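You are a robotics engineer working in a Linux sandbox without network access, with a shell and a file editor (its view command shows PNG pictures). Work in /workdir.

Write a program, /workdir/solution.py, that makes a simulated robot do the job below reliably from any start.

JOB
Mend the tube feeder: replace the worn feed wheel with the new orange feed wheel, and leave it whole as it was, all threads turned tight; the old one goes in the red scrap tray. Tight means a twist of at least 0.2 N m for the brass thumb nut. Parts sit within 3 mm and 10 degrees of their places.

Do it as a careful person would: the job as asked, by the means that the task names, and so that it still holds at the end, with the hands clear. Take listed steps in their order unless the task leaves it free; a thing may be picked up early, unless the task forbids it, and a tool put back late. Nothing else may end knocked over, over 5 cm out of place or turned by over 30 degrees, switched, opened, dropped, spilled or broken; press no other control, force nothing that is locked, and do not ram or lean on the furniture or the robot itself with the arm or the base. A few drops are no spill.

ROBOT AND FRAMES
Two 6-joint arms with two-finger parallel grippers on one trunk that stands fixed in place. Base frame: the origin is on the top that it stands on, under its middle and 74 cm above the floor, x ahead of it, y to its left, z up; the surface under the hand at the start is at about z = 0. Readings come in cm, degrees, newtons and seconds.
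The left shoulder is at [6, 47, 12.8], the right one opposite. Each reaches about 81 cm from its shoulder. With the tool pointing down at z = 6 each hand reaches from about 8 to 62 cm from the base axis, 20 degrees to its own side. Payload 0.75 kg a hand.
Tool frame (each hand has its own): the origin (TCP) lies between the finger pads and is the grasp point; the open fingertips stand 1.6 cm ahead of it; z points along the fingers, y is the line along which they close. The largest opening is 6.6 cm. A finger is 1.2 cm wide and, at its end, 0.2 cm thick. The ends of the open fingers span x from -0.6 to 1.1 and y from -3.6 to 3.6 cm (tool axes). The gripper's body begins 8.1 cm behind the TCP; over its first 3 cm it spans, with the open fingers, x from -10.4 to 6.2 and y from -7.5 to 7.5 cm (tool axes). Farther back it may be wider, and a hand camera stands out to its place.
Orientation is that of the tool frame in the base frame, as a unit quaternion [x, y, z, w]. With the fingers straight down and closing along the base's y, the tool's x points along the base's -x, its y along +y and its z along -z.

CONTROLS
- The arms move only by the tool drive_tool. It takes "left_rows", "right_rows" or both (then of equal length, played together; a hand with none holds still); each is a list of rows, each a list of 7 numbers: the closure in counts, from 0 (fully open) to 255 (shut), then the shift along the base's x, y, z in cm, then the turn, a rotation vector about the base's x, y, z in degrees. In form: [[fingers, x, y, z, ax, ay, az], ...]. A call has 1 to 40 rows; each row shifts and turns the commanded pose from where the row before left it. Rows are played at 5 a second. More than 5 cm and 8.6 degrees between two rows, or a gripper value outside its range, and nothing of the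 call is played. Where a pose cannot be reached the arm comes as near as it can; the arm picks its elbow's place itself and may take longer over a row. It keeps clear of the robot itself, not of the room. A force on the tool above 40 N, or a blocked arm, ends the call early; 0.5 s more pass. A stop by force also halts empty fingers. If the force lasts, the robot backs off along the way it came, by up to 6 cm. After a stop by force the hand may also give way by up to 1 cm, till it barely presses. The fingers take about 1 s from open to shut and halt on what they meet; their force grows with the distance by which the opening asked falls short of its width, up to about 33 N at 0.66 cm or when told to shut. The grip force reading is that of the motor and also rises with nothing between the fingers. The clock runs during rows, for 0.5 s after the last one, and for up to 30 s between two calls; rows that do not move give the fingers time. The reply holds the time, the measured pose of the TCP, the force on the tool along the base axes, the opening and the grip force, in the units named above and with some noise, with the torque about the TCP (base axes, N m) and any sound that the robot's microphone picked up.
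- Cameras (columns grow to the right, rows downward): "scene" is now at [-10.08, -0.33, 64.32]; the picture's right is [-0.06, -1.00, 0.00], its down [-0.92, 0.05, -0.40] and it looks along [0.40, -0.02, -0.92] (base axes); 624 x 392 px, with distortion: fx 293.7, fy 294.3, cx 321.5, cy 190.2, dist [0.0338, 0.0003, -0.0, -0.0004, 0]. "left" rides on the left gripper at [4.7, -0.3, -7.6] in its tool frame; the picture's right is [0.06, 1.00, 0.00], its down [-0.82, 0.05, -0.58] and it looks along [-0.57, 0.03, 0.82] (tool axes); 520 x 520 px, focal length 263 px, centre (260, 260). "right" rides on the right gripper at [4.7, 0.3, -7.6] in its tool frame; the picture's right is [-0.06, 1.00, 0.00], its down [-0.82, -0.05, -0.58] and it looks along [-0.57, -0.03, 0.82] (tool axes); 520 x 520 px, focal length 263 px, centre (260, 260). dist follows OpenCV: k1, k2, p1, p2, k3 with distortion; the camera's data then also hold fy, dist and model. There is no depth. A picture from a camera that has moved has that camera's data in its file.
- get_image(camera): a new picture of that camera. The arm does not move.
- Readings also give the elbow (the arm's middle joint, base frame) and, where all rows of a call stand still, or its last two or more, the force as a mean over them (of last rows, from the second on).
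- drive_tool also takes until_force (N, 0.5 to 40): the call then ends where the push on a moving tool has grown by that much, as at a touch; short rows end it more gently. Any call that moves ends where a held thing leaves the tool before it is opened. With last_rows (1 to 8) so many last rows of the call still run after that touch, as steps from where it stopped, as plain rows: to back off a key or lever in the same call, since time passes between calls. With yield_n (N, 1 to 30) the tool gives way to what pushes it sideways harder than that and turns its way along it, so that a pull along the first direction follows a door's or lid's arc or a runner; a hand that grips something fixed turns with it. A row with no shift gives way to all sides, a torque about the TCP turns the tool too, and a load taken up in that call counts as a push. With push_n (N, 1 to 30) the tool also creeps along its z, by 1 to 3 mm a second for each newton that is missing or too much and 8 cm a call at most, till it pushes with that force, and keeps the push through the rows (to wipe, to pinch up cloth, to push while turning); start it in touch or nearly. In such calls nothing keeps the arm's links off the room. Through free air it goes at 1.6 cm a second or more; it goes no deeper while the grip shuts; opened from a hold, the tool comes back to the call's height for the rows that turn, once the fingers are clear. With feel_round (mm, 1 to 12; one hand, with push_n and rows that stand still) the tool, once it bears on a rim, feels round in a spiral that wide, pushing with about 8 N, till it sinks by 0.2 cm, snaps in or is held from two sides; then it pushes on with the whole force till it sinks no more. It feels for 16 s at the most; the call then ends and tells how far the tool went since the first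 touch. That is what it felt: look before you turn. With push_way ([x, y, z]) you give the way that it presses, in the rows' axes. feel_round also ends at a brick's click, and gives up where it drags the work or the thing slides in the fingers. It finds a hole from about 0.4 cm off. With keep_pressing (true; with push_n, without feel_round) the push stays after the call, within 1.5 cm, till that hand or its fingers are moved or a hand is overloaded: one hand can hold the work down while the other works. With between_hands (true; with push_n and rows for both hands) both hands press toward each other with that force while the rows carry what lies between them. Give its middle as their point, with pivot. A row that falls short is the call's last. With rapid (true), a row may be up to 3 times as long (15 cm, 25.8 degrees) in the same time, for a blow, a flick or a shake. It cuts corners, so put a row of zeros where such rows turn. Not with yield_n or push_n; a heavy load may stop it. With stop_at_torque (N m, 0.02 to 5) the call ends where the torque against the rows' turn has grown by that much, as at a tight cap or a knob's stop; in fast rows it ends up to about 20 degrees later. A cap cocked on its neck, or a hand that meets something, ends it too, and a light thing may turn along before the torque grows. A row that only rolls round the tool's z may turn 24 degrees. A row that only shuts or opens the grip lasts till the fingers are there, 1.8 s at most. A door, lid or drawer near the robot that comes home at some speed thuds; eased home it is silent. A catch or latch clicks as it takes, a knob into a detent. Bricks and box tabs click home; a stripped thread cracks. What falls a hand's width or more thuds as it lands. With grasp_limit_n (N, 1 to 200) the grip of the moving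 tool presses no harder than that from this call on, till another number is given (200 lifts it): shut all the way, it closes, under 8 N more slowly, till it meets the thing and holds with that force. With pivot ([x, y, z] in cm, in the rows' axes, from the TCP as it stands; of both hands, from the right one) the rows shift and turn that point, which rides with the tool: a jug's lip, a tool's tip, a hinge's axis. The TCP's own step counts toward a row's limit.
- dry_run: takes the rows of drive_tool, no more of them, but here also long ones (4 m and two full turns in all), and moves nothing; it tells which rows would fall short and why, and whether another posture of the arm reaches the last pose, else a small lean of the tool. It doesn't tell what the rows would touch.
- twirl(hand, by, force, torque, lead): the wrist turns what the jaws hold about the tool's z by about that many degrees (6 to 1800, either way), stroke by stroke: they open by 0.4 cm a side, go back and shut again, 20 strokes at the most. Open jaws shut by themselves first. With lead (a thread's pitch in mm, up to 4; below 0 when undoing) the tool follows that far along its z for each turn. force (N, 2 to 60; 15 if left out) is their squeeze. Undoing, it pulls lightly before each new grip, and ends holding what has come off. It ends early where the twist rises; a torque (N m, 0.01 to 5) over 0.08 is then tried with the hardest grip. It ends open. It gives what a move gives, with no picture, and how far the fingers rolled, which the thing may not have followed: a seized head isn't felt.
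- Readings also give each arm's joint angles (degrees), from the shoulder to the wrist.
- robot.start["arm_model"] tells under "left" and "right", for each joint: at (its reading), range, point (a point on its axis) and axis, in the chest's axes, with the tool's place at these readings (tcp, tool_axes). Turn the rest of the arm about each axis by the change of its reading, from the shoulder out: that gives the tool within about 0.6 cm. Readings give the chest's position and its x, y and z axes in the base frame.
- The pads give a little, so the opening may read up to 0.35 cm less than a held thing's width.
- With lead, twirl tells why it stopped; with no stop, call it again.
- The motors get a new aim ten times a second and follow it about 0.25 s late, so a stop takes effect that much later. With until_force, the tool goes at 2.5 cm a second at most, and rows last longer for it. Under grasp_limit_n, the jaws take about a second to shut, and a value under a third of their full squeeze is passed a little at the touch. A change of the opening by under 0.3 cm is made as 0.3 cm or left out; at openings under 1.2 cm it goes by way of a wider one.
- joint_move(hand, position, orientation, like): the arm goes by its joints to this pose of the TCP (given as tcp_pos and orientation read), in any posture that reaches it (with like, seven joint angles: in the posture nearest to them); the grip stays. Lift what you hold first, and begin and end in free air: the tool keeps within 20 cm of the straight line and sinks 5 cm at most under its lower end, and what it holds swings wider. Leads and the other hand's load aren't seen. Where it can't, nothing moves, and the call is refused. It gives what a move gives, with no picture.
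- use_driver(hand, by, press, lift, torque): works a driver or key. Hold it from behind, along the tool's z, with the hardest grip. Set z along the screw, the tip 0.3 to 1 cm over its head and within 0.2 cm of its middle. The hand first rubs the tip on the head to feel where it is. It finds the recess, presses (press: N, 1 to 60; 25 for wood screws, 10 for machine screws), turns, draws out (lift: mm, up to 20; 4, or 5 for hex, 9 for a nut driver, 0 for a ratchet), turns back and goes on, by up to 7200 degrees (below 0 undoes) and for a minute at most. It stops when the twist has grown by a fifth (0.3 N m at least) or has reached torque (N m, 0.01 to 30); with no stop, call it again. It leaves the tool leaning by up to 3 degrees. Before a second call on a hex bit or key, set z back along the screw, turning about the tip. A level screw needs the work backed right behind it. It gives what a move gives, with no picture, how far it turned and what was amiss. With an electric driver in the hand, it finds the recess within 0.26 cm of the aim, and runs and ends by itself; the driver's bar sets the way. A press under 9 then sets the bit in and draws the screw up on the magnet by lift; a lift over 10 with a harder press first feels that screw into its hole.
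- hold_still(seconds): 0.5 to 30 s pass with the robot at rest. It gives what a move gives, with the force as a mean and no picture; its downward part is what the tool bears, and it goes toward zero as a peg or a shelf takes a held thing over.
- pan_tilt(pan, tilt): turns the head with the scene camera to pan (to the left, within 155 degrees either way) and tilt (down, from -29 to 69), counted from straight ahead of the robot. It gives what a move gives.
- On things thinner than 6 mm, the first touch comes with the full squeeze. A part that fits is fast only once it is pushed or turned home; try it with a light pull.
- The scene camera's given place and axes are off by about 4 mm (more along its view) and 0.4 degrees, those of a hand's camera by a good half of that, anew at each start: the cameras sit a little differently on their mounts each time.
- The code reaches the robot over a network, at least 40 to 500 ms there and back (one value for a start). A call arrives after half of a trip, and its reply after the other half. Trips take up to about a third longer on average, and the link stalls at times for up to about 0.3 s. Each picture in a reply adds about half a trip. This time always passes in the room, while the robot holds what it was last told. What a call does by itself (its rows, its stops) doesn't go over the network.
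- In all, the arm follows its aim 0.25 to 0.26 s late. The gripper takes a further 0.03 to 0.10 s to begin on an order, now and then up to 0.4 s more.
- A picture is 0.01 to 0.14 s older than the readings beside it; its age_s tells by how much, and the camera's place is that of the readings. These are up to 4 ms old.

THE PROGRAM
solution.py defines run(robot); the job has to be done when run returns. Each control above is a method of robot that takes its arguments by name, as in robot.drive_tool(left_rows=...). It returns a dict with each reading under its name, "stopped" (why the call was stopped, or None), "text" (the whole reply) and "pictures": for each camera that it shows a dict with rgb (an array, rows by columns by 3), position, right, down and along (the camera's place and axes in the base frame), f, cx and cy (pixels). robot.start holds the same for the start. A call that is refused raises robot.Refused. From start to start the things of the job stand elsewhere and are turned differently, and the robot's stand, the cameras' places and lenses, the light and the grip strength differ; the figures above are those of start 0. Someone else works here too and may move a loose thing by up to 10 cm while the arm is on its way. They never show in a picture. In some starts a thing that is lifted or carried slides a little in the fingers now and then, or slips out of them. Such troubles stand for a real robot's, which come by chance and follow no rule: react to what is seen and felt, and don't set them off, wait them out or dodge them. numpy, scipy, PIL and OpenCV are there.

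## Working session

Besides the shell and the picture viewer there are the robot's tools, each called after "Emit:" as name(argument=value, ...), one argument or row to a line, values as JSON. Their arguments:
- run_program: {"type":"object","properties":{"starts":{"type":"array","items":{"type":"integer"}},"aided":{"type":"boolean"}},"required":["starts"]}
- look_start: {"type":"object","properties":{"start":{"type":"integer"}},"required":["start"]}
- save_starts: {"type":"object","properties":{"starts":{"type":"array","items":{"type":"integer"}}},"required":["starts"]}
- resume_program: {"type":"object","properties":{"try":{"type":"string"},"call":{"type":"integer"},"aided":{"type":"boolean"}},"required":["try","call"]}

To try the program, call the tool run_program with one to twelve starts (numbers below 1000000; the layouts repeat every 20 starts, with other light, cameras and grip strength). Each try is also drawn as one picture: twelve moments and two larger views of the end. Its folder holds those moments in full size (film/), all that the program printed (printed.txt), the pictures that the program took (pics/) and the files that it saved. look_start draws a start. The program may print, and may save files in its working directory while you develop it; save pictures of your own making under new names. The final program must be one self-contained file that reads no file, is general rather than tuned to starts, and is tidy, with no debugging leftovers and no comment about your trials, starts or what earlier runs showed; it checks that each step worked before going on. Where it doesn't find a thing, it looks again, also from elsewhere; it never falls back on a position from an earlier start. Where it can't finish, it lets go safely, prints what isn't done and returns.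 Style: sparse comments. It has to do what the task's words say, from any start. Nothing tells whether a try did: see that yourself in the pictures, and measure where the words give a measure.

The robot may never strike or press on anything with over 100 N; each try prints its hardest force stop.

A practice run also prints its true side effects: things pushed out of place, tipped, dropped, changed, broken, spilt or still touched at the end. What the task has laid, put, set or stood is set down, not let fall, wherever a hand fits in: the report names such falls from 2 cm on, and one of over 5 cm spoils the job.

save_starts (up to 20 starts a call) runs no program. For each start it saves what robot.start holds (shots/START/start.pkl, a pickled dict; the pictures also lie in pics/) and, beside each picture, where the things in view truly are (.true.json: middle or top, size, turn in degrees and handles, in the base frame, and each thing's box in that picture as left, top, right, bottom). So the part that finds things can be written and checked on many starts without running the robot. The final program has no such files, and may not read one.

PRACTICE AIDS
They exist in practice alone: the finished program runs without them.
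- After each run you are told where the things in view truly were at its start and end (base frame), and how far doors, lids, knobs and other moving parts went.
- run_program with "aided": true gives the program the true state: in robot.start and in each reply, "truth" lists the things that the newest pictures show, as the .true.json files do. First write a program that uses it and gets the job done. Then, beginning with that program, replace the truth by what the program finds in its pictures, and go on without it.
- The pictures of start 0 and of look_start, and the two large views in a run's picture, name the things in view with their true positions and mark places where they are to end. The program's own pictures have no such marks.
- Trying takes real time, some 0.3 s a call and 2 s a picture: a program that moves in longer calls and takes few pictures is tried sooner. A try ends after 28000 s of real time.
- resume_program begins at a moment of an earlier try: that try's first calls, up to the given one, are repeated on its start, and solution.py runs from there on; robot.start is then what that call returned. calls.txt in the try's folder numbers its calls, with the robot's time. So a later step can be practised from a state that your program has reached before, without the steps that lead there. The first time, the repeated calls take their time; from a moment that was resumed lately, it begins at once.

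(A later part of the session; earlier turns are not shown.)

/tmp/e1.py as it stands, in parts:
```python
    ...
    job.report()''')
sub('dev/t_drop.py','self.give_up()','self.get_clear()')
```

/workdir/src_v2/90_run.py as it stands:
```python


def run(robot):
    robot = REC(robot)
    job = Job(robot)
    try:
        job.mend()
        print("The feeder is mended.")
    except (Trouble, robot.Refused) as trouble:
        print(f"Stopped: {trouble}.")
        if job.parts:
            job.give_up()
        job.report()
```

```bash
cd /workdir && sed -i "s#f='src/#f='#; /t_drop/d" /tmp/e1.py && python3 /tmp/e1.py && sed -i 's/self.give_up()/self.get_clear()/' dev/t_drop.py && ./build.sh dev/rec.py && cat src/90_run.py && sed -n 60,294p src/10_vision.py
```

```text
def run(robot):
    robot = REC(robot)
    job = Job(robot)
    try:
        job.mend()
    except (Trouble, robot.Refused) as trouble:
        print(f"Stopped: {trouble}.")
        if job.parts:
            job.get_clear()
    job.report()

def level(T, z=None):
    """The nearest upright pose."""
    return pose((*T[:2, 3], T[2, 3] if z is None else z), turn(yaw_of(T) * Z))


def upright(p, yaw):
    """The pose of a tool that points straight down."""
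    return pose(p, turn(yaw * Z) @ DOWN)


def gap_between(A, B):
    """The shift (cm) and turn (degrees) in base axes that take pose A to pose B."""
    return np.r_[B[:3, 3] - A[:3, 3], turn_of(B[:3, :3] @ A[:3, :3].T)]


def moved(T, gap):
    return pose(T[:3, 3] + gap[:3], turn(gap[3:]) @ T[:3, :3])


def apart(A, B):
    return norm(A[:2, 3] - B[:2, 3])


def alike(A, B, degrees=10):
    return apart(A, B) < 1 and norm(gap_between(A, B)[3:]) < degrees


# ---------------------------------------------------------------- pictures and edge fitting

Fit = namedtuple("Fit", "pose share count doubt")


class Picture:
    def __init__(self, data):
        self.rgb = np.ascontiguousarray(data["rgb"][..., :3])
        self.soft = cv2.GaussianBlur(self.rgb.astype(np.float32), (0, 0), 0.7)
        self.f = np.array([data["f"], data.get("fy", data["f"])])
        self.c = np.array([data["cx"], data["cy"]]) - 0.5
        self.k1 = data["dist"][0] if "dist" in data else 0.0
        u, _, v = np.linalg.svd(np.array([data["right"], data["down"], data["along"]]).T)
        self.given = pose(data["position"], u @ v)
        self.free = np.zeros(self.rgb.shape[:2], np.uint8)
        self.free[3:-3, 3:-3] = 1

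    def pixels(self, Q):
        n = Q[..., :2] / np.maximum(Q[..., 2:], 0.3)
        return n * (1 + self.k1 * np.minimum((n * n).sum(-1, keepdims=True), 3)) * self.f + self.c

    def rays(self, uv):
        d = n = (np.asarray(uv, float) - self.c) / self.f
        for _ in range(4):
            n = d / (1 + self.k1 * (n * n).sum(-1, keepdims=True))
        return np.concatenate([n, np.ones_like(n[..., :1])], -1)

    def shows(self, uv):
        h, w = self.free.shape
        u = np.clip(np.rint(uv[..., 0]), 0, w - 1).astype(int)
        v = np.clip(np.rint(uv[..., 1]), 0, h - 1).astype(int)
        return self.free[v, u] > 0

    def colours(self, uv):
        flat = uv.reshape(len(uv), -1, 2).astype(np.float32)
        out = cv2.remap(self.soft, flat, None, cv2.INTER_LINEAR, borderMode=cv2.BORDER_REPLICATE)
        return out.reshape(uv.shape[:-1] + (3,))


def edge_rows(P, along, inward, tint):
    """One row an edge point: place, direction, the way into the face, the colour that grows that way."""
    P = np.atleast_2d(P)
    return np.hstack([np.broadcast_to(np.asarray(a, float), P.shape) for a in (P, along, inward, tint)])


def line(a, b, inward, tint, gap=0.3):
    a, b = np.asarray(a, float), np.asarray(b, float)
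    n = max(1, int(norm(b - a) / gap))
    s = (np.arange(n)[:, None] + 0.5) / n
    return edge_rows(a + s * (b - a), (b - a) / norm(b - a), inward, tint)


def circle(centre, radius, tint, n=48):
    a = np.arange(n) * 2 * np.pi / n
    out = np.c_[np.cos(a), np.sin(a), 0 * a]
    return edge_rows(centre + radius * out, np.cross(Z, out), -out, tint)


def polygon(corners, tint, gap=0.3):
    corners = np.asarray(corners, float)
    return np.vstack([line(a, b, np.cross(Z, b - a) / norm(b - a), tint, gap)
                      for a, b in zip(corners, np.roll(corners, -1, 0))])


def hexagon(centre, radius, yaw=0.0):
    a = np.radians(yaw + 60 * np.arange(6))
    return centre + radius * np.c_[np.cos(a), np.sin(a), 0 * a]


def rectangle(x, y, z):
    return [(x, y, z), (-x, y, z), (-x, -y, z), (x, -y, z)]


def flanks(a, b, radius, eye, tint, gap=0.3):
    """The two outlines of a cylinder from a to b."""
    a, b = np.asarray(a, float), np.asarray(b, float)
    axis = (b - a) / norm(b - a)
    v = eye - a - (eye - a) @ axis * axis
    c = min(radius / max(norm(v), 1e-6), 1.0)
    v = v / max(norm(v), 1e-6)
    outs = [c * v + s * np.sqrt(1 - c * c) * np.cross(axis, v) for s in (-1, 1)]
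    return np.vstack([line(a + radius * o, b + radius * o, -o, tint, gap) for o in outs])


def hidden(P, eye, boxes=(), rods=()):
    """Which points lie behind boxes (low, high) or upright rods (x, y, radius, foot, top)."""
    d = eye - P
    d = d / norm(d, axis=1, keepdims=True)
    d[np.abs(d) < 1e-9] = 1e-9
    out = np.zeros(len(P), bool)
    for low, high in boxes:
        a, b = (np.add(low, 0.02) - P) / d, (np.subtract(high, 0.02) - P) / d
        out |= np.maximum(np.minimum(a, b).max(1), 0.03) < np.maximum(a, b).min(1)
    for x, y, radius, foot, top in rods:
        q = P[:, :2] - (x, y)
        a, b = (d[:, :2] ** 2).sum(1), (q * d[:, :2]).sum(1)
        root = np.sqrt(np.maximum(b * b - a * ((q * q).sum(1) - (radius - 0.02) ** 2), 0))
        lo, hi = (foot + 0.02 - P[:, 2]) / d[:, 2], (top - 0.02 - P[:, 2]) / d[:, 2]
        enter = np.maximum(np.maximum((-b - root) / a, np.minimum(lo, hi)), 0.03)
        out |= enter < np.minimum((-b + root) / a, np.maximum(lo, hi))
    return out


def project_edges(pic, T, E):
    """The rows that show in the picture, with their pixels and inward normals; T is model to camera."""
    Q = apply(T, E[:, :3])
    uv = pic.pixels(Q)
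    t = pic.pixels(apply(T, E[:, :3] + 0.01 * E[:, 3:6])) - uv
    w = pic.pixels(apply(T, E[:, :3] + 0.01 * E[:, 6:9])) - uv
    n = np.c_[-t[:, 1], t[:, 0]] / np.maximum(norm(t, axis=1, keepdims=True), 1e-9)
    n *= np.where((n * w).sum(1, keepdims=True) < 0, -1, 1)
    keep = (Q[:, 2] > 2) & pic.shows(uv)
    return E[keep], uv[keep], n[keep]


def edge_profiles(pic, E, uv, n, reach):
    s = np.arange(-reach - 2, reach + 3.0)
    t = np.c_[n[:, 1], -n[:, 0]]
    grid = uv[:, None, None] + s[:, None, None] * n[:, None, None] + np.array([-1.2, 0, 1.2])[:, None] * t[:, None, None]
    colour = pic.colours(grid).mean(2)
    slope = (colour[:, 2:] - colour[:, :-2]) / 2
    tinted = (slope * E[:, None, 9:]).sum(2)
    plain = ~E[:, 9:].any(1)
    tinted[plain] = norm(slope[plain], axis=2) / 1.73
    return tinted


def match_edges(pic, E, uv, n, spread):
    """For each edge point, the offset along its normal to the best edge nearby, and its strength."""
    reach = int(2.5 * spread + 1.5)
    g = edge_profiles(pic, E, uv, n, reach)
    a, b, c = g[:, :-2], g[:, 1:-1], g[:, 2:]
    offset = np.arange(-reach, reach + 1) + np.clip((c - a) / np.maximum(2 * (2 * b - a - c), 1e-6), -0.5, 0.5)
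    merit = np.where((b >= a) & (b >= c), np.maximum(b - 2, 0), 0) * np.exp(-0.5 * (offset / (1.5 * spread)) ** 2)
    i, k = np.arange(len(E)), merit.argmax(1)
    return offset[i, k], np.where(merit[i, k] > 0, np.minimum((b[i, k] - 2) / 8, 1), 0)


def fit_edges(pic, T, model, spreads=(4, 2.5, 1.5, 1, 0.7), slack=(2, 2, 2, 8, 8, 8), centre=pose()):
    """Move a model (a function of the eye's place) onto the picture's edges.

    slack: how far it may shift (cm) and turn (degrees), about and along the axes of centre, a pose in the model.
    Returns the model-to-camera pose, the share of edge points that fit, their number and the pose's covariance.
    """
    prior, stiff = T, np.diag(1 / np.square(slack))
    moves = [centre @ moved(pose(), 0.01 * a) @ inv(centre) for a in np.eye(6)]
    for spread in spreads:
        E, uv, n = project_edges(pic, T, model(inv(T)[:3, 3]))
        if len(E) < 8:
            return Fit(T, 0.0, 0.0, np.linalg.inv(stiff))
        offset, strength = match_edges(pic, E, uv, n, spread)
        goal = uv + n * offset[:, None]
        J = np.array([((pic.pixels(apply(T @ m, E[:, :3])) - uv) * n).sum(1) for m in moves]).T / 0.01
        for _ in range(3):
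            r = ((goal - pic.pixels(apply(T, E[:, :3]))) * n).sum(1)
            w = 0.3 * strength / (1 + (r / spread) ** 2) ** 2 / spread ** 2
            D = inv(prior @ centre) @ T @ centre
            away = np.r_[D[:3, 3], turn_of(D[:3, :3])]
            doubt = np.linalg.inv(J.T @ (J * w[:, None]) + stiff)
            step = doubt @ (J.T @ (w * r) - stiff @ away)
            T = T @ centre @ pose(step[:3], turn(step[3:])) @ inv(centre)
    r = ((goal - pic.pixels(apply(T, E[:, :3]))) * n).sum(1)
    count = float((np.minimum(2 * strength, 1) * np.exp(-0.5 * (r / 0.8) ** 2)).sum())
    return Fit(T, count / len(E), count, doubt)


def best_of(fits):
    return max(fits, key=lambda fit: fit.count)


def search_edges(pic, T, model, reach=44, rolls=(-9, -6, -3, 0, 3, 6, 9), scales=(0.94, 1, 1.06), keep=3):
    """Likely model-to-camera poses, from sliding the model's edges over the picture."""
    small = cv2.resize(cv2.GaussianBlur(pic.soft, (0, 0), 1.0), None, fx=0.5, fy=0.5, interpolation=cv2.INTER_AREA)
    gx, gy = (cv2.Sobel(small, cv2.CV_32F, *d, scale=1 / 8) for d in ((1, 0), (0, 1)))
    free = cv2.resize(pic.free, small.shape[1::-1], interpolation=cv2.INTER_NEAREST)
    m = reach // 2
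    maps = {}

    def response(tint, way):
        if (tint, way) not in maps:
            a = way * np.pi / 6
            along, across = ((gx * c + gy * s) @ np.float32(tint)
                             for c, s in ((np.cos(a), np.sin(a)), (-np.sin(a), np.cos(a))))
            g = np.clip((along - np.abs(across) - 1) / 8, 0, 1).astype(np.float32) * free
            g = cv2.GaussianBlur(cv2.dilate(g, np.ones((3, 3), np.uint8)), (0, 0), 0.8)
            maps[tint, way] = np.pad(g - cv2.blur(g, (21, 21)), 2 * m)
        return maps[tint, way]

    E = model(inv(T)[:3, 3])
    E = E[E[:, 9:].any(1)]
    E = project_edges(pic, T, E)[0]
    if len(E) < 8:
        return []
    middle = apply(T, E[:, :3]).mean(0)
    found = []
    for roll in rolls:
        for scale in scales:
            S = pose(middle * (scale - 1)) @ pose(R=turn(roll * middle / norm(middle))) @ T
            rows, uv, n = project_edges(pic, S, E)
            total = np.zeros((2 * m + 1, 2 * m + 1), np.float32)
            ways = np.rint(np.arctan2(n[:, 1], n[:, 0]) * 6 / np.pi).astype(int) % 12
            for row, (u, v), way in zip(rows, np.rint((uv - 0.5) / 2).astype(int) + m, ways):
                total += response(tuple(row[9:]), way)[v:v + 2 * m + 1, u:u + 2 * m + 1]
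            v, u = np.unravel_index(total.argmax(), total.shape)
            a, b = middle / norm(middle), pic.rays(pic.pixels(middle) + 2.0 * np.array([u - m, v - m]))
            found.append((total[v, u], pose(R=turn(np.degrees(np.cross(a, b / norm(b))))) @ S))
    return [S for _, S in sorted(found, key=lambda x: -x[0])[:keep]]
```

Emit:
run_program(
  starts=[52,53,54,55,56,57,58,59,60,61,62,63],
)

```text
start 52: the program ran to its end; ended at 951 s after 666 calls; force stops 0; side effects: none; picture: runs/021_start52/film.png
truly, at the start (base frame, cm): orange feed wheel middle [18.5, 17.6, 1.0], turned 43.0 degrees; orange feed wheel middle [23.0, -2.3, 6.6], turned -90.0 degrees; bearing bridge middle [23.0, 0.0, 9.8], turned -90.0 degrees; brass thumb nut middle [23.0, 8.0, 11.3], turned -90.0 degrees; brass thumb nut middle [23.0, -8.0, 11.3], turned -90.0 degrees; worn feed wheel middle [23.0, 2.3, 6.6], turned -90.0 degrees; scrap top [25.0, -27.0, 0.4], turned -90.0 degrees; leaflet middle [42.9, 7.1, 13.3], turned -79.0 degrees; red scrap tray middle [25.0, -27.0, 1.5], turned -90.0 degrees
truly, at the end (base frame, cm): orange feed wheel middle [23.0, 2.3, 6.6], turned -30.0 degrees; orange feed wheel middle [23.0, -2.3, 6.6], turned -90.0 degrees; bearing bridge middle [23.0, 0.0, 9.8], turned -90.0 degrees; brass thumb nut middle [23.0, 8.0, 11.3], turned 43.0 degrees; brass thumb nut middle [23.0, -8.0, 11.3], turned 39.0 degrees; worn feed wheel middle [25.1, -27.0, 1.4], turned -135.0 degrees; scrap top [25.0, -27.0, 0.4], turned -90.0 degrees; red scrap tray middle [25.0, -27.0, 1.5], turned -90.0 degrees; leaflet middle [42.9, 7.1, 13.3], turned -79.0 degrees
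The feeder is mended.

start 53: the program ran to its end; ended at 996 s after 643 calls; force stops 0; side effects: none; picture: runs/021_start53/film.png
truly, at the start (base frame, cm): orange feed wheel middle [32.9, 6.0, 1.0], turned 1.0 degrees; orange feed wheel middle [18.0, 2.7, 6.6], turned -90.0 degrees; bearing bridge middle [18.0, 5.0, 9.8], turned -90.0 degrees; brass thumb nut middle [18.0, 13.0, 11.3], turned -90.0 degrees; brass thumb nut middle [18.0, -3.0, 11.3], turned -90.0 degrees; worn feed wheel middle [18.0, 7.3, 6.6], turned -90.0 degrees; scrap top [20.0, -22.0, 0.4], turned -90.0 degrees; leaflet middle [47.2, 9.6, 13.3], turned -92.0 degrees; red scrap tray middle [20.0, -22.0, 1.5], turned -90.0 degrees
truly, at the end (base frame, cm): orange feed wheel middle [18.0, 7.3, 6.6], turned 30.0 degrees; orange feed wheel middle [18.0, 2.7, 6.6], turned -90.0 degrees; bearing bridge middle [18.0, 5.0, 9.8], turned -90.0 degrees; brass thumb nut middle [18.0, 13.0, 11.3], turned 93.0 degrees; brass thumb nut middle [18.0, -3.0, 11.3], turned 44.0 degrees; worn feed wheel middle [20.0, -22.0, 1.4], turned -120.0 degrees; scrap top [20.0, -22.0, 0.4], turned -90.0 degrees; red scrap tray middle [20.0, -22.0, 1.5], turned -90.0 degrees; leaflet middle [47.2, 9.6, 13.3], turned -92.0 degrees
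The feeder is mended.

start 54: the program ran to its end; ended at 1090 s after 628 calls; force stops 0; side effects: none; picture: runs/021_start54/film.png
truly, at the start (base frame, cm): orange feed wheel middle [18.5, 5.9, 1.0], turned 26.0 degrees; orange feed wheel middle [28.0, -7.3, 6.6], turned -90.0 degrees; bearing bridge middle [28.0, -5.0, 9.8], turned -90.0 degrees; brass thumb nut middle [28.0, 3.0, 11.3], turned -90.0 degrees; brass thumb nut middle [28.0, -13.0, 11.3], turned -90.0 degrees; worn feed wheel middle [28.0, -2.7, 6.6], turned -90.0 degrees; scrap top [30.0, -32.0, 0.4], turned -90.0 degrees; red scrap tray middle [30.0, -32.0, 1.5], turned -90.0 degrees; leaflet middle [56.8, 0.8, 13.3], turned -92.0 degrees
truly, at the end (base frame, cm): orange feed wheel middle [28.0, -2.7, 6.6], turned -30.0 degrees; orange feed wheel middle [28.0, -7.3, 6.6], turned -90.0 degrees; bearing bridge middle [28.0, -5.0, 9.8], turned -91.0 degrees; brass thumb nut middle [28.0, 3.0, 11.3], turned 38.0 degrees; brass thumb nut middle [28.0, -13.0, 11.3], turned 35.0 degrees; worn feed wheel middle [30.2, -32.0, 1.4], turned -151.0 degrees; scrap top [30.0, -32.0, 0.4], turned -90.0 degrees; red scrap tray middle [30.0, -32.0, 1.5], turned -90.0 degrees
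The feeder is mended.

start 55: the program ran to its end; ended at 937 s after 623 calls; force stops 0; side effects: none; picture: runs/021_start55/film.png
truly, at the start (base frame, cm): orange feed wheel middle [35.6, 7.9, 1.0], turned -176.0 degrees; orange feed wheel middle [23.0, 2.7, 6.6], turned -90.0 degrees; bearing bridge middle [23.0, 5.0, 9.8], turned -90.0 degrees; brass thumb nut middle [23.0, 13.0, 11.3], turned -90.0 degrees; brass thumb nut middle [23.0, -3.0, 11.3], turned -90.0 degrees; worn feed wheel middle [23.0, 7.3, 6.6], turned -90.0 degrees; scrap top [25.0, -22.0, 0.4], turned -90.0 degrees; red scrap tray middle [25.0, -22.0, 1.5], turned -90.0 degrees; leaflet middle [52.3, 4.2, 13.3], turned -82.0 degrees
truly, at the end (base frame, cm): orange feed wheel middle [23.0, 7.3, 6.6], turned -149.0 degrees; orange feed wheel middle [23.0, 2.7, 6.6], turned -90.0 degrees; bearing bridge middle [23.0, 5.0, 9.8], turned -90.0 degrees; brass thumb nut middle [23.0, 13.0, 11.3], turned 43.0 degrees; brass thumb nut middle [23.0, -3.0, 11.3], turned 39.0 degrees; worn feed wheel middle [25.1, -21.8, 1.4], turned -121.0 degrees; scrap top [25.0, -22.0, 0.4], turned -90.0 degrees; red scrap tray middle [25.0, -22.0, 1.5], turned -90.0 degrees
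The feeder is mended.

start 56: the program ran to its end; ended at 952 s after 646 calls; force stops 0; side effects: none; picture: runs/021_start56/film.png
truly, at the start (base frame, cm): orange feed wheel middle [35.8, 23.8, 1.0], turned -43.0 degrees; orange feed wheel middle [23.0, -2.3, 6.6], turned -90.0 degrees; bearing bridge middle [23.0, 0.0, 9.8], turned -90.0 degrees; brass thumb nut middle [23.0, 8.0, 11.3], turned -90.0 degrees; brass thumb nut middle [23.0, -8.0, 11.3], turned -90.0 degrees; worn feed wheel middle [23.0, 2.3, 6.6], turned -90.0 degrees; scrap top [25.0, -27.0, 0.4], turned -90.0 degrees; leaflet middle [46.3, -10.7, 13.3], turned -83.0 degrees; red scrap tray middle [25.0, -27.0, 1.5], turned -90.0 degrees
truly, at the end (base frame, cm): orange feed wheel middle [23.0, 2.3, 6.6], turned -91.0 degrees; orange feed wheel middle [23.0, -2.3, 6.6], turned -90.0 degrees; bearing bridge middle [23.0, 0.0, 9.8], turned -90.0 degrees; brass thumb nut middle [23.0, 8.0, 11.3], turned 56.0 degrees; brass thumb nut middle [23.0, -8.0, 11.3], turned 35.0 degrees; worn feed wheel middle [25.2, -27.0, 1.4], turned -135.0 degrees; scrap top [25.0, -27.0, 0.4], turned -90.0 degrees; red scrap tray middle [25.0, -27.0, 1.5], turned -90.0 degrees; leaflet middle [46.3, -10.7, 13.3], turned -83.0 degrees
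The feeder is mended.

start 57: the program ran to its end; ended at 941 s after 643 calls; force stops 0; side effects: none; picture: runs/021_start57/film.png
truly, at the start (base frame, cm): orange feed wheel middle [20.0, 3.2, 1.0], turned 149.0 degrees; orange feed wheel middle [33.0, 2.7, 6.6], turned -90.0 degrees; bearing bridge middle [33.0, 5.0, 9.8], turned -90.0 degrees; brass thumb nut middle [33.0, 13.0, 11.3], turned -90.0 degrees; brass thumb nut middle [33.0, -3.0, 11.3], turned -90.0 degrees; worn feed wheel middle [33.0, 7.3, 6.6], turned -90.0 degrees; scrap top [35.0, -22.0, 0.4], turned -90.0 degrees; red scrap tray middle [35.0, -22.0, 1.5], turned -90.0 degrees; leaflet middle [58.3, 12.7, 13.3], turned -82.0 degrees
truly, at the end (base frame, cm): orange feed wheel middle [33.0, 7.3, 6.6], turned 150.0 degrees; orange feed wheel middle [33.0, 2.7, 6.6], turned -90.0 degrees; bearing bridge middle [33.0, 5.0, 9.8], turned -90.0 degrees; brass thumb nut middle [33.0, 13.0, 11.3], turned 55.0 degrees; brass thumb nut middle [33.0, -3.0, 11.3], turned 109.0 degrees; worn feed wheel middle [35.4, -21.7, 1.4], turned -135.0 degrees; scrap top [35.0, -22.0, 0.4], turned -90.0 degrees; red scrap tray middle [35.0, -22.0, 1.5], turned -90.0 degrees
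The feeder is mended.

start 58: the program ran to its end; ended at 1027 s after 691 calls; force stops 0; side effects: none; picture: runs/021_start58/film.png
truly, at the start (base frame, cm): orange feed wheel middle [22.8, 7.0, 1.0], turned 22.0 degrees; orange feed wheel middle [33.0, 7.7, 6.6], turned -90.0 degrees; bearing bridge middle [33.0, 10.0, 9.8], turned -90.0 degrees; brass thumb nut middle [33.0, 18.0, 11.3], turned -90.0 degrees; brass thumb nut middle [33.0, 2.0, 11.3], turned -90.0 degrees; worn feed wheel middle [33.0, 12.3, 6.6], turned -90.0 degrees; scrap top [35.0, -17.0, 0.4], turned -90.0 degrees; red scrap tray middle [35.0, -17.0, 1.5], turned -90.0 degrees; leaflet middle [64.2, 17.4, 13.3], turned -105.0 degrees
truly, at the end (base frame, cm): orange feed wheel middle [33.0, 12.3, 6.6], turned 89.0 degrees; black spacer middle [33.0, 12.3, 8.4], turned -90.0 degrees; orange feed wheel middle [33.0, 7.7, 6.6], turned -90.0 degrees; black spacer middle [33.0, 7.7, 8.4], turned -90.0 degrees; bearing bridge middle [33.0, 10.0, 9.8], turned -90.0 degrees; brass thumb nut middle [33.0, 18.0, 11.3], turned 74.0 degrees; brass thumb nut middle [33.0, 2.0, 11.3], turned 50.0 degrees; worn feed wheel middle [34.9, -16.9, 1.4], turned -151.0 degrees; scrap top [35.0, -17.0, 0.4], turned -90.0 degrees; red scrap tray middle [35.0, -17.0, 1.5], turned -90.0 degrees
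The feeder is mended.

start 59: the program ran to its end; ended at 970 s after 603 calls; force stops 0; side effects: none; picture: runs/021_start59/film.png
truly, at the start (base frame, cm): orange feed wheel middle [14.0, -10.1, 1.0], turned -168.0 degrees; orange feed wheel middle [23.0, -7.3, 6.6], turned -90.0 degrees; bearing bridge middle [23.0, -5.0, 9.8], turned -90.0 degrees; brass thumb nut middle [23.0, 3.0, 11.3], turned -90.0 degrees; brass thumb nut middle [23.0, -13.0, 11.3], turned -90.0 degrees; worn feed wheel middle [23.0, -2.7, 6.6], turned -90.0 degrees; scrap top [25.0, -32.0, 0.4], turned -90.0 degrees; red scrap tray middle [25.0, -32.0, 1.5], turned -90.0 degrees; leaflet middle [56.2, -13.0, 13.3], turned -94.0 degrees
truly, at the end (base frame, cm): orange feed wheel middle [23.0, -2.7, 6.6], turned 89.0 degrees; orange feed wheel middle [23.0, -7.3, 6.6], turned -90.0 degrees; bearing bridge middle [23.0, -5.0, 9.8], turned -90.0 degrees; brass thumb nut middle [23.0, 3.0, 11.3], turned 51.0 degrees; brass thumb nut middle [23.0, -13.0, 11.3], turned 42.0 degrees; worn feed wheel middle [25.2, -31.9, 1.4], turned -135.0 degrees; scrap top [25.0, -32.0, 0.4], turned -90.0 degrees; red scrap tray middle [25.0, -32.0, 1.5], turned -90.0 degrees
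The feeder is mended.

start 60: the program ran to its end; ended at 981 s after 604 calls; force stops 0; side effects: none; picture: runs/021_start60/film.png
truly, at the start (base frame, cm): orange feed wheel middle [9.6, -1.2, 1.0], turned -19.0 degrees; orange feed wheel middle [18.0, 2.7, 6.6], turned -90.0 degrees; bearing bridge middle [18.0, 5.0, 9.8], turned -90.0 degrees; brass thumb nut middle [18.0, 13.0, 11.3], turned -90.0 degrees; brass thumb nut middle [18.0, -3.0, 11.3], turned -90.0 degrees; worn feed wheel middle [18.0, 7.3, 6.6], turned -90.0 degrees; scrap top [20.0, -22.0, 0.4], turned -90.0 degrees; leaflet middle [41.6, 17.4, 13.3], turned -75.0 degrees; red scrap tray middle [20.0, -22.0, 1.5], turned -90.0 degrees
truly, at the end (base frame, cm): orange feed wheel middle [18.0, 7.3, 6.6], turned -91.0 degrees; orange feed wheel middle [18.0, 2.7, 6.6], turned -90.0 degrees; bearing bridge middle [18.0, 5.0, 9.8], turned -90.0 degrees; brass thumb nut middle [18.0, 13.0, 11.3], turned 152.0 degrees; brass thumb nut middle [18.0, -3.0, 11.3], turned 48.0 degrees; worn feed wheel middle [20.0, -22.1, 1.4], turned -120.0 degrees; scrap top [20.0, -22.0, 0.4], turned -90.0 degrees; red scrap tray middle [20.0, -22.0, 1.5], turned -90.0 degrees; leaflet middle [41.6, 17.4, 13.3], turned -75.0 degrees
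The feeder is mended.

start 61: the program ran to its end; ended at 1064 s after 747 calls; force stops 0; side effects: none; picture: runs/021_start61/film.png
truly, at the start (base frame, cm): orange feed wheel middle [16.0, 2.3, 1.0], turned -108.0 degrees; black spacer middle [33.0, -7.7, 8.4], turned -90.0 degrees; orange feed wheel middle [33.0, -12.3, 6.6], turned -90.0 degrees; black spacer middle [33.0, -12.3, 8.4], turned -90.0 degrees; bearing bridge middle [33.0, -10.0, 9.8], turned -90.0 degrees; brass thumb nut middle [33.0, -2.0, 11.3], turned -90.0 degrees; brass thumb nut middle [33.0, -18.0, 11.3], turned -90.0 degrees; worn feed wheel middle [33.0, -7.7, 6.6], turned -90.0 degrees; scrap top [35.0, -37.0, 0.4], turned -90.0 degrees; red scrap tray middle [35.0, -37.0, 1.5], turned -90.0 degrees; leaflet middle [53.5, -9.2, 13.3], turned -88.0 degrees
truly, at the end (base frame, cm): orange feed wheel middle [33.0, -7.7, 6.6], turned -90.0 degrees; black spacer middle [33.0, -7.7, 8.4], turned -62.0 degrees; orange feed wheel middle [33.0, -12.3, 6.6], turned -90.0 degrees; black spacer middle [33.0, -12.3, 8.4], turned -90.0 degrees; bearing bridge middle [33.0, -10.0, 9.8], turned -90.0 degrees; brass thumb nut middle [33.0, -2.0, 11.3], turned 53.0 degrees; brass thumb nut middle [33.0, -18.0, 11.3], turned 53.0 degrees; worn feed wheel middle [35.0, -37.1, 1.4], turned -165.0 degrees; scrap top [35.0, -37.0, 0.4], turned -90.0 degrees; red scrap tray middle [35.0, -37.0, 1.5], turned -90.0 degrees
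Trying the bridge again: it slipped out of the fingers.
Trying the bridge again: no hand gets at the bridge.
The feeder is mended.

start 62: the program ran to its end; ended at 897 s after 611 calls; force stops 0; side effects: none; picture: runs/021_start62/film.png
truly, at the start (base frame, cm): orange feed wheel middle [10.1, 21.9, 1.0], turned 2.0 degrees; orange feed wheel middle [13.0, -2.3, 6.6], turned -90.0 degrees; bearing bridge middle [13.0, 0.0, 9.8], turned -90.0 degrees; brass thumb nut middle [13.0, 8.0, 11.3], turned -90.0 degrees; brass thumb nut middle [13.0, -8.0, 11.3], turned -90.0 degrees; worn feed wheel middle [13.0, 2.3, 6.6], turned -90.0 degrees; scrap top [15.0, -27.0, 0.4], turned -90.0 degrees; leaflet middle [46.8, -11.6, 13.3], turned -103.0 degrees; red scrap tray middle [15.0, -27.0, 1.5], turned -90.0 degrees
truly, at the end (base frame, cm): orange feed wheel middle [13.0, 2.3, 6.6], turned -29.0 degrees; orange feed wheel middle [13.0, -2.3, 6.6], turned -90.0 degrees; bearing bridge middle [13.0, 0.0, 9.8], turned -90.0 degrees; brass thumb nut middle [13.0, 8.0, 11.3], turned 55.0 degrees; brass thumb nut middle [13.0, -8.0, 11.3], turned 48.0 degrees; worn feed wheel middle [15.2, -26.8, 1.4], turned -120.0 degrees; scrap top [15.0, -27.0, 0.4], turned -90.0 degrees; red scrap tray middle [15.0, -27.0, 1.5], turned -90.0 degrees; leaflet middle [46.8, -11.6, 13.3], turned -103.0 degrees
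The feeder is mended.

start 63: the program ran to its end; ended at 881 s after 605 calls; force stops 0; side effects: none; picture: runs/021_start63/film.png
truly, at the start (base frame, cm): orange feed wheel middle [36.3, 23.2, 1.0], turned 163.0 degrees; orange feed wheel middle [23.0, 2.7, 6.6], turned -90.0 degrees; bearing bridge middle [23.0, 5.0, 9.8], turned -90.0 degrees; brass thumb nut middle [23.0, 13.0, 11.3], turned -90.0 degrees; brass thumb nut middle [23.0, -3.0, 11.3], turned -90.0 degrees; worn feed wheel middle [23.0, 7.3, 6.6], turned -90.0 degrees; scrap top [25.0, -22.0, 0.4], turned -90.0 degrees; red scrap tray middle [25.0, -22.0, 1.5], turned -90.0 degrees; leaflet middle [55.1, -5.3, 13.3], turned -69.0 degrees
truly, at the end (base frame, cm): orange feed wheel middle [23.0, 7.3, 6.6], turned 90.0 degrees; orange feed wheel middle [23.0, 2.7, 6.6], turned -90.0 degrees; bearing bridge middle [23.0, 5.0, 9.8], turned -90.0 degrees; brass thumb nut middle [23.0, 13.0, 11.3], turned 56.0 degrees; brass thumb nut middle [23.0, -3.0, 11.3], turned 42.0 degrees; worn feed wheel middle [24.8, -21.8, 1.4], turned -120.0 degrees; scrap top [25.0, -22.0, 0.4], turned -90.0 degrees; red scrap tray middle [25.0, -22.0, 1.5], turned -90.0 degrees
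The feeder is mended.
```

```bash
cd /workdir && cp -r src src_v3 && grep -n "TROUBLE" runs/021_start61/log.txt | cut -c1-200; n=$(grep -n "TROUBLE" runs/021_start61/log.txt | head -1 | cut -d: -f1); sed -n "$((n-8)),$((n+75))p" runs/021_start61/log.txt | grep -v "  lower\|  find" | cut -c1-220; grep -h "tighten" runs/021_start*/log.txt | cut -c1-150; grep -h "in tray" runs/021_start*/log.txt; grep -h END runs/021_start*/log.txt
```

```text
562:[429 p74] TROUBLE it slipped out of the fingers 
600:[440 p77] TROUBLE no hand gets at the bridge 
[419 p73] note bridge table 0.0 [ 16.39 -13.13   0.45] 1 0
[426 p74] held bridge 0.82 157 [ 0.15 -0.01  1.32] change [-0.09 -0.01 -0.01 -0.97 -0.74  0.17] 2.73
[426 p74] look right False 1.0 25 [-0.01  0.01 -0.01  0.04  0.   -0.04] at [-16.54  -2.38   6.13] 92 
[428 p74] travel right [ 32.78 -10.51  14.02] 90 via [ 16.3 -13.1   6.1] [ 22.9 -12.    6.1] [ 22.9 -12.   15. ] [ 32.8 -10.5  15. ]
[429 p74] drive_tool STOPPED stopped in row 10 (right hand): the held thing left the tool; the commanded pose is now the measured one
[429 p74] TROUBLE it slipped out of the fingers 
[429 p74] ==== bring bridge hand -> feeder robot 597s real 983s
[431 p74] travel right [ 20. -35.  26.] 0 via [ 22.7 -12.1  26. ] [ 20. -35.  26.]
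[433 p75] stock left thumb nut 1.5 [20.07 -7.91  0.97] 75
[433 p75] stock right thumb nut 1.5 [ 19.81 -18.03   0.95] 60
[433 p75] stock scrap tray 12 [ 34.43 -37.53   1.6 ] -180
[433 p75] stock unseen []
[434 p76]   fallen pale 0.0 1.06/0.94/251/0 0.65/0.58/155/0 0.62/0.55/146/0 1.06/0.94/252/1 0.66/0.58/155/0 0.62/0.55/147/1 [ 23.99 -12.48   0.44]
[434 p76]   fallen pale 5.0 0.55/0.50/109/0 0.33/0.34/70/0 0.31/0.33/72/0 0.57/0.52/110/4 0.33/0.34/70/1 0.43/0.41/91/2 [ 29.33 -10.49   5.55]
[434 p76]   on pin 0.0 0.41 111 [-0.    0.09 -0.11  0.11 -0.38  0.14]
[434 p76]   on pin 0.5 0.24 86 [-0.04 -0.05  0.45 -0.45  0.09  0.21]
[434 p76]   on pin 0.9 0.24 87 [ 0.05  0.04  1.19  0.1   0.34 -0.34]
[434 p76]   on pin 1.4 0.38 128 [ 0.02 -0.    1.64 -0.77 -0.82  1.44]
[434 p76]   on pin 1.9 0.38 120 [-0.    0.05  1.8  -0.71  0.53  0.91]
[434 p76] sightings [(np.float64(1.06), 0.0), (np.float64(0.55), 5.0)]
[434 p76] search bridge [ 23.99 -12.48   0.44] 
[437 p76] travel right [ 22.19 -15.6    9.44] 60 via [ 20.  -34.9  26.3] [ 22.2 -15.6  26.3]
[439 p77] look right True 0.84 278 [ 0.08  0.03  0.12 -0.06  0.81 -0.11] at [-10.35  -5.2    9.28] 59 
[439 p77]   fallen pale 0.0 1.02/0.90/241/0 0.66/0.58/144/0 0.60/0.53/142/0 1.02/0.91/242/1 0.67/0.59/145/1 0.59/0.53/140/2 [ 23.88 -12.44   0.54]
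[439 p77]   fallen pale 5.0 0.38/0.39/72/0 0.27/0.31/50/0 0.18/0.24/28/0 0.40/0.41/73/6 0.29/0.33/53/5 0.16/0.22/27/1 [ 29.31 -11.77   5.47]
[439 p77]   on pin 0.0 0.23 42 [ 0.04 -0.02 -0.02 -1.07  0.89 -0.81]
[439 p77]   on pin 0.5 0.24 43 [ 0.    0.    0.36  0.22 -0.47 -3.03]
[439 p77]   on pin 0.9 0.28 48 [ 0.04 -0.03  0.93 -1.4  -1.16 -1.39]
[439 p77]   on pin 1.4 0.11 23 [ 0.01 -0.02  1.47 -0.83 -0.78  0.53]
[439 p77]   on pin 1.9 0.08 19 [-0.01  0.02  1.98  0.44  1.12  0.5 ]
[439 p77] sightings [(np.float64(1.02), 0.0)]
[439 p77] note bridge table 0.0 [ 23.88 -12.44   0.54] 2 0
[440 p77] TROUBLE no hand gets at the bridge 
[440 p77] ==== bring bridge table -> feeder robot 612s real 1003s
[441 p77] travel right [ 20. -35.  26.] 0 via [ 22.4 -15.9  26. ] [ 20. -35.  26.]
[443 p78] stock left thumb nut 1.5 [20.07 -7.91  0.97] 75
[443 p78] stock right thumb nut 1.5 [ 19.8  -18.03   0.96] 60
[443 p78] stock scrap tray 12 [ 34.43 -37.52   1.6 ] -180
[443 p78] stock bridge 12 [ 23.99 -12.47   0.45] 2
[443 p78] stock unseen []
[444 p78] grasp bridge left 43.6 yaw -88 lean 20 tool lean 20
[446 p78] travel left [ 23.98 -12.33   6.55] -88 via [20.1 35.  26.8] [22.4 -7.  26.8]
[448 p79] look left True 0.9 71 [ 0.16 -0.17  0.13 -0.33  0.4  -0.55] at [-8.66 -1.6   5.4 ] -88 
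[563 p96] tighten 0.0664544344060569 [0.43 0.33 0.56 0.6  0.49 0.51]
[661 p107] tighten 0.04830266400446099 [0.32 0.53 0.37 0.31 0.42 0.38]
[517 p88] tighten 0.04791056440925617 [0.4  0.23 0.22 0.2  0.35 0.23 0.47]
[638 p101] tighten 0.04974052976673494 [0.41 0.51 0.49 0.42 0.31 0.48]
[533 p89] tighten 0.058249024204524324 [0.31 0.65 0.42 0.36 0.3  0.55]
[623 p100] tighten 0.08025221583486024 [0.3  0.49 0.32 0.5  0.3  0.28]
[520 p88] tighten 0.05890761991909553 [0.3  0.26 0.25 0.15 0.46 0.24]
[618 p100] tighten 0.0687952939952732 [0.26 0.54 0.53 0.48 0.3  0.33]
[557 p90] tighten 0.045767877572796004 [0.38 0.44 0.39 0.46 0.46 0.36]
[641 p101] tighten 0.03 [0.29 0.29 0.25 0.39 0.27 0.31]
[549 p93] tighten 0.03 [0.26 0.39 0.45 0.38 0.32 0.37]
[638 p104] tighten 0.0414532696766498 [0.49 0.41 0.3  0.31 0.23 0.48]
[582 p98] tighten 0.0803379293376833 [0.43 0.38 0.43 0.31 0.49 0.15]
[686 p109] tighten 0.07184564654219978 [0.24 0.28 0.28 0.2  0.23 0.34]
[500 p90] tighten 0.04132564899148013 [0.29 0.54 0.5  0.46 0.4  0.51]
[598 p101] tighten 0.05980145432058492 [0.36 0.32 0.26 0.45 0.48 0.55]
[508 p88] tighten 0.08813660844213968 [0.35 0.41 0.32 0.56 0.39 0.5 ]
[599 p100] tighten 0.052354613303321286 [0.49 0.31 0.43 0.43 0.46 0.3 ]
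[628 p106] tighten 0.058303438759286834 [0.37 0.21 0.16 0.26 0.49 0.4 ]
[742 p117] tighten 0.06573048893865027 [0.43 0.28 0.35 0.38 0.43 0.31]
[509 p89] tighten 0.03 [0.26 0.39 0.35 0.4  0.37 0.39]
[606 p100] tighten 0.07110260894257486 [0.4  0.27 0.26 0.26 0.3  0.46]
[507 p91] tighten 0.05055798505507868 [0.34 0.41 0.31 0.3  0.65 0.69]
[600 p102] tighten 0.07025516213865032 [0.27 0.22 0.35 0.34 0.37 0.33]
[283 p48] in tray 1.0 0.08476992744379976
[288 p48] in tray 1.0 0.1375690660320678
[286 p48] in tray 1.0 0.16389223566151706
[280 p48] in tray 1.0 0.2583037856849629
[293 p48] in tray 1.0 0.14156454847866554
[294 p48] in tray 1.0 0.40870403380253095
[333 p57] in tray 1.0 0.11950557822195214
[282 p48] in tray 1.0 0.21266372444618573
[284 p48] in tray 1.0 0.3350594367914468
[303 p48] in tray 1.0 0.0672708392079863
[277 p48] in tray 1.0 0.20170162345223455
[279 p48] in tray 1.0 0.49190733202160375
[666 p108] END robot 951s real 1410s
[643 p102] END robot 996s real 1355s
[628 p101] END robot 1090s real 1487s
[623 p101] END robot 937s real 1287s
[646 p102] END robot 952s real 1345s
[643 p105] END robot 941s real 1306s
[691 p110] END robot 1026s real 1471s
[603 p102] END robot 970s real 1322s
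[604 p101] END robot 981s real 1342s
[747 p118] END robot 1064s real 1514s
[611 p101] END robot 897s real 1284s
[605 p103] END robot 881s real 1278s
```

View /workdir/runs/021_start61/film.png

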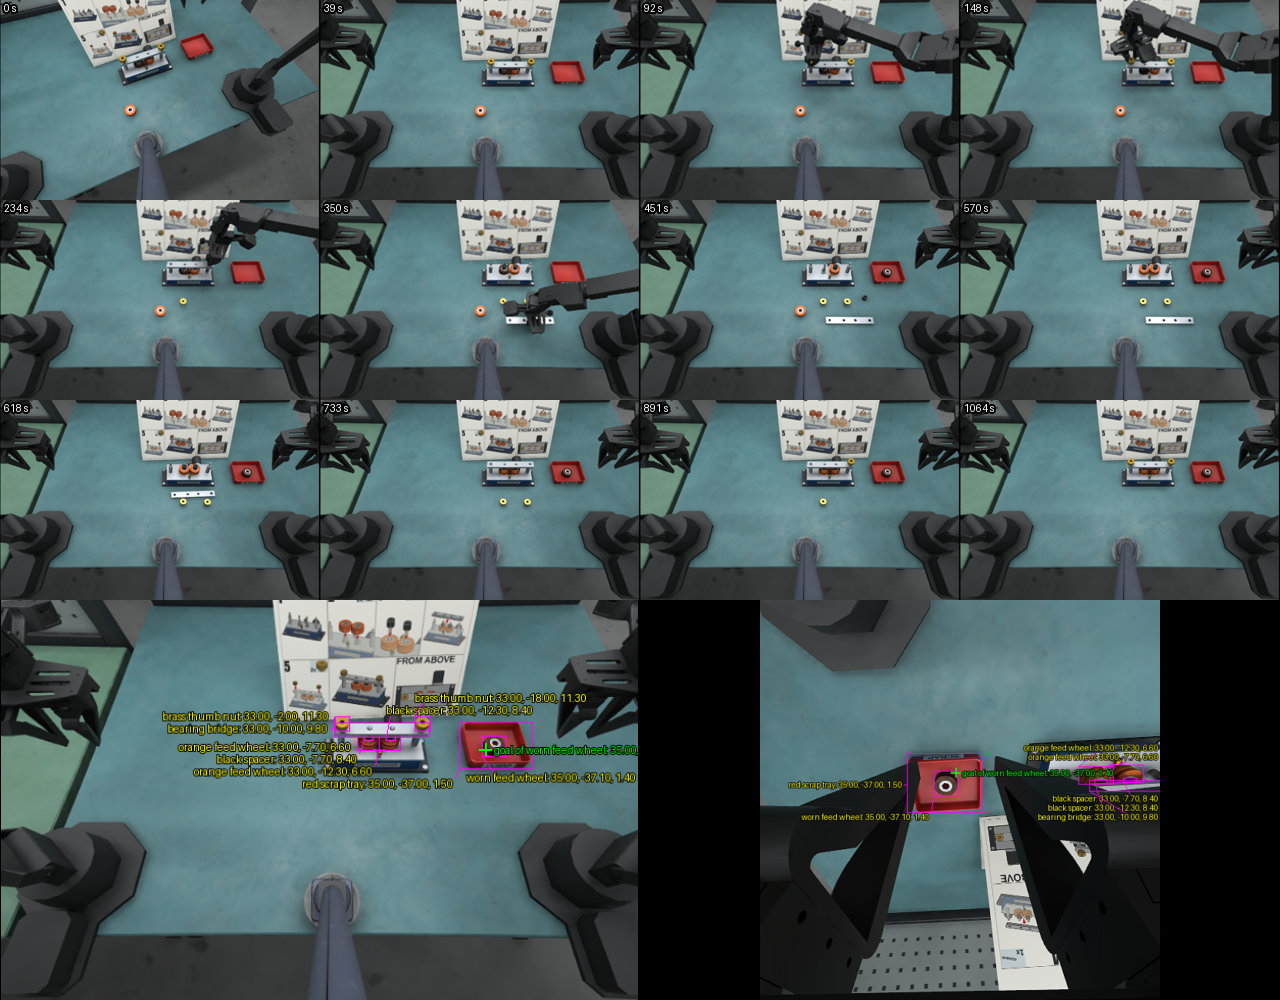

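```bash
cd /workdir && ls runs/021_start60 runs/021_start60/film | head -40; grep -n "on stud\|turned\|do up\|tighten\|check" runs/021_start60/log.txt | cut -c1-160 | tail -32
```

```text
runs/021_start60:
calls.txt
film
film.png
log.pkl
log.txt
pics
printed.txt
solution.py

runs/021_start60/film:
00_0s.png
01_38s.png
02_71s.png
03_120s.png
04_179s.png
05_276s.png
06_372s.png
07_497s.png
08_595s.png
09_720s.png
10_815s.png
11_981s.png
413:[336 p58] check new wheel 0.76 114 [-0.01 -0.04 -0.08 -0.7  -0.08  0.23]
484:[377 p68] check spacer 0.78 75 [ 0.04 -0.02  0.01 -0.16 -0.02  0.  ]
564:[415 p78] check bridge 0.8 164 [ 0.01 -0.04 -0.09 -0.28 -0.04  0.06]
609:[449 p86] on stud (0, 0) -0.08 11.5
610:[450 p86] turned [-0.14 -0.    1.8 ] 8.5 0.08779691434161917
616:[459 p86] do up [-0.17  0.12  1.86] 298 2.67 0.07228045267756962
617:[463 p86] do up [-0.16  0.09  1.6 ] 298 2.71 0.05607595746190286
618:[465 p86] do up [-0.12  0.08  1.39] 297 2.65 0.08479365536496052
619:[468 p86] do up [-0.13  0.07  1.58] 297 2.69 0.07652471943706424
620:[470 p86] do up [-0.16  0.2   1.42] 297 2.69 0.08656968390445442
621:[473 p86] do up [-0.15  0.05  1.29] 299 2.69 0.08772076933388558
623:[475 p86] do up [-0.12  0.04  1.24] 162 2.69 -0.14827088056896884
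626:[508 p88] tighten 0.08813660844213968 [0.35 0.41 0.32 0.56 0.39 0.5 ]
628:[511 p89] check right thumb nut 0.83 88 [-0.06  0.07 -0.19  0.35 -0.03  0.  ]
680:[547 p98] on stud (0, 0) -0.03 12.0
681:[548 p98] turned [0.   0.07 1.8 ] 9.8 0.11184148084476916
686:[556 p98] do up [ 0.13 -0.01  1.86] 299 2.71 0.06284015006679412
687:[558 p98] do up [0.02 0.05 1.74] 298 2.69 0.10398534341623142
688:[560 p98] do up [0.01 0.07 1.67] 297 2.65 0.09466574881444088
689:[562 p98] do up [0.09 0.   1.59] 296 2.71 0.12881613480316223
690:[564 p98] do up [-0.03  0.11  1.5 ] 297 2.69 0.10978507874744305
691:[566 p98] do up [0.05 0.05 1.41] 297 2.69 0.11559955393207472
693:[568 p98] do up [0.08 0.02 1.37] 154 2.69 -0.1928753231597037
696:[599 p100] tighten 0.052354613303321286 [0.49 0.31 0.43 0.43 0.46 0.3 ]
698:[602 p101] check left thumb nut 0.71 76 [ 0.02 -0.04 -0.17 -0.08 -0.02  0.  ]
```

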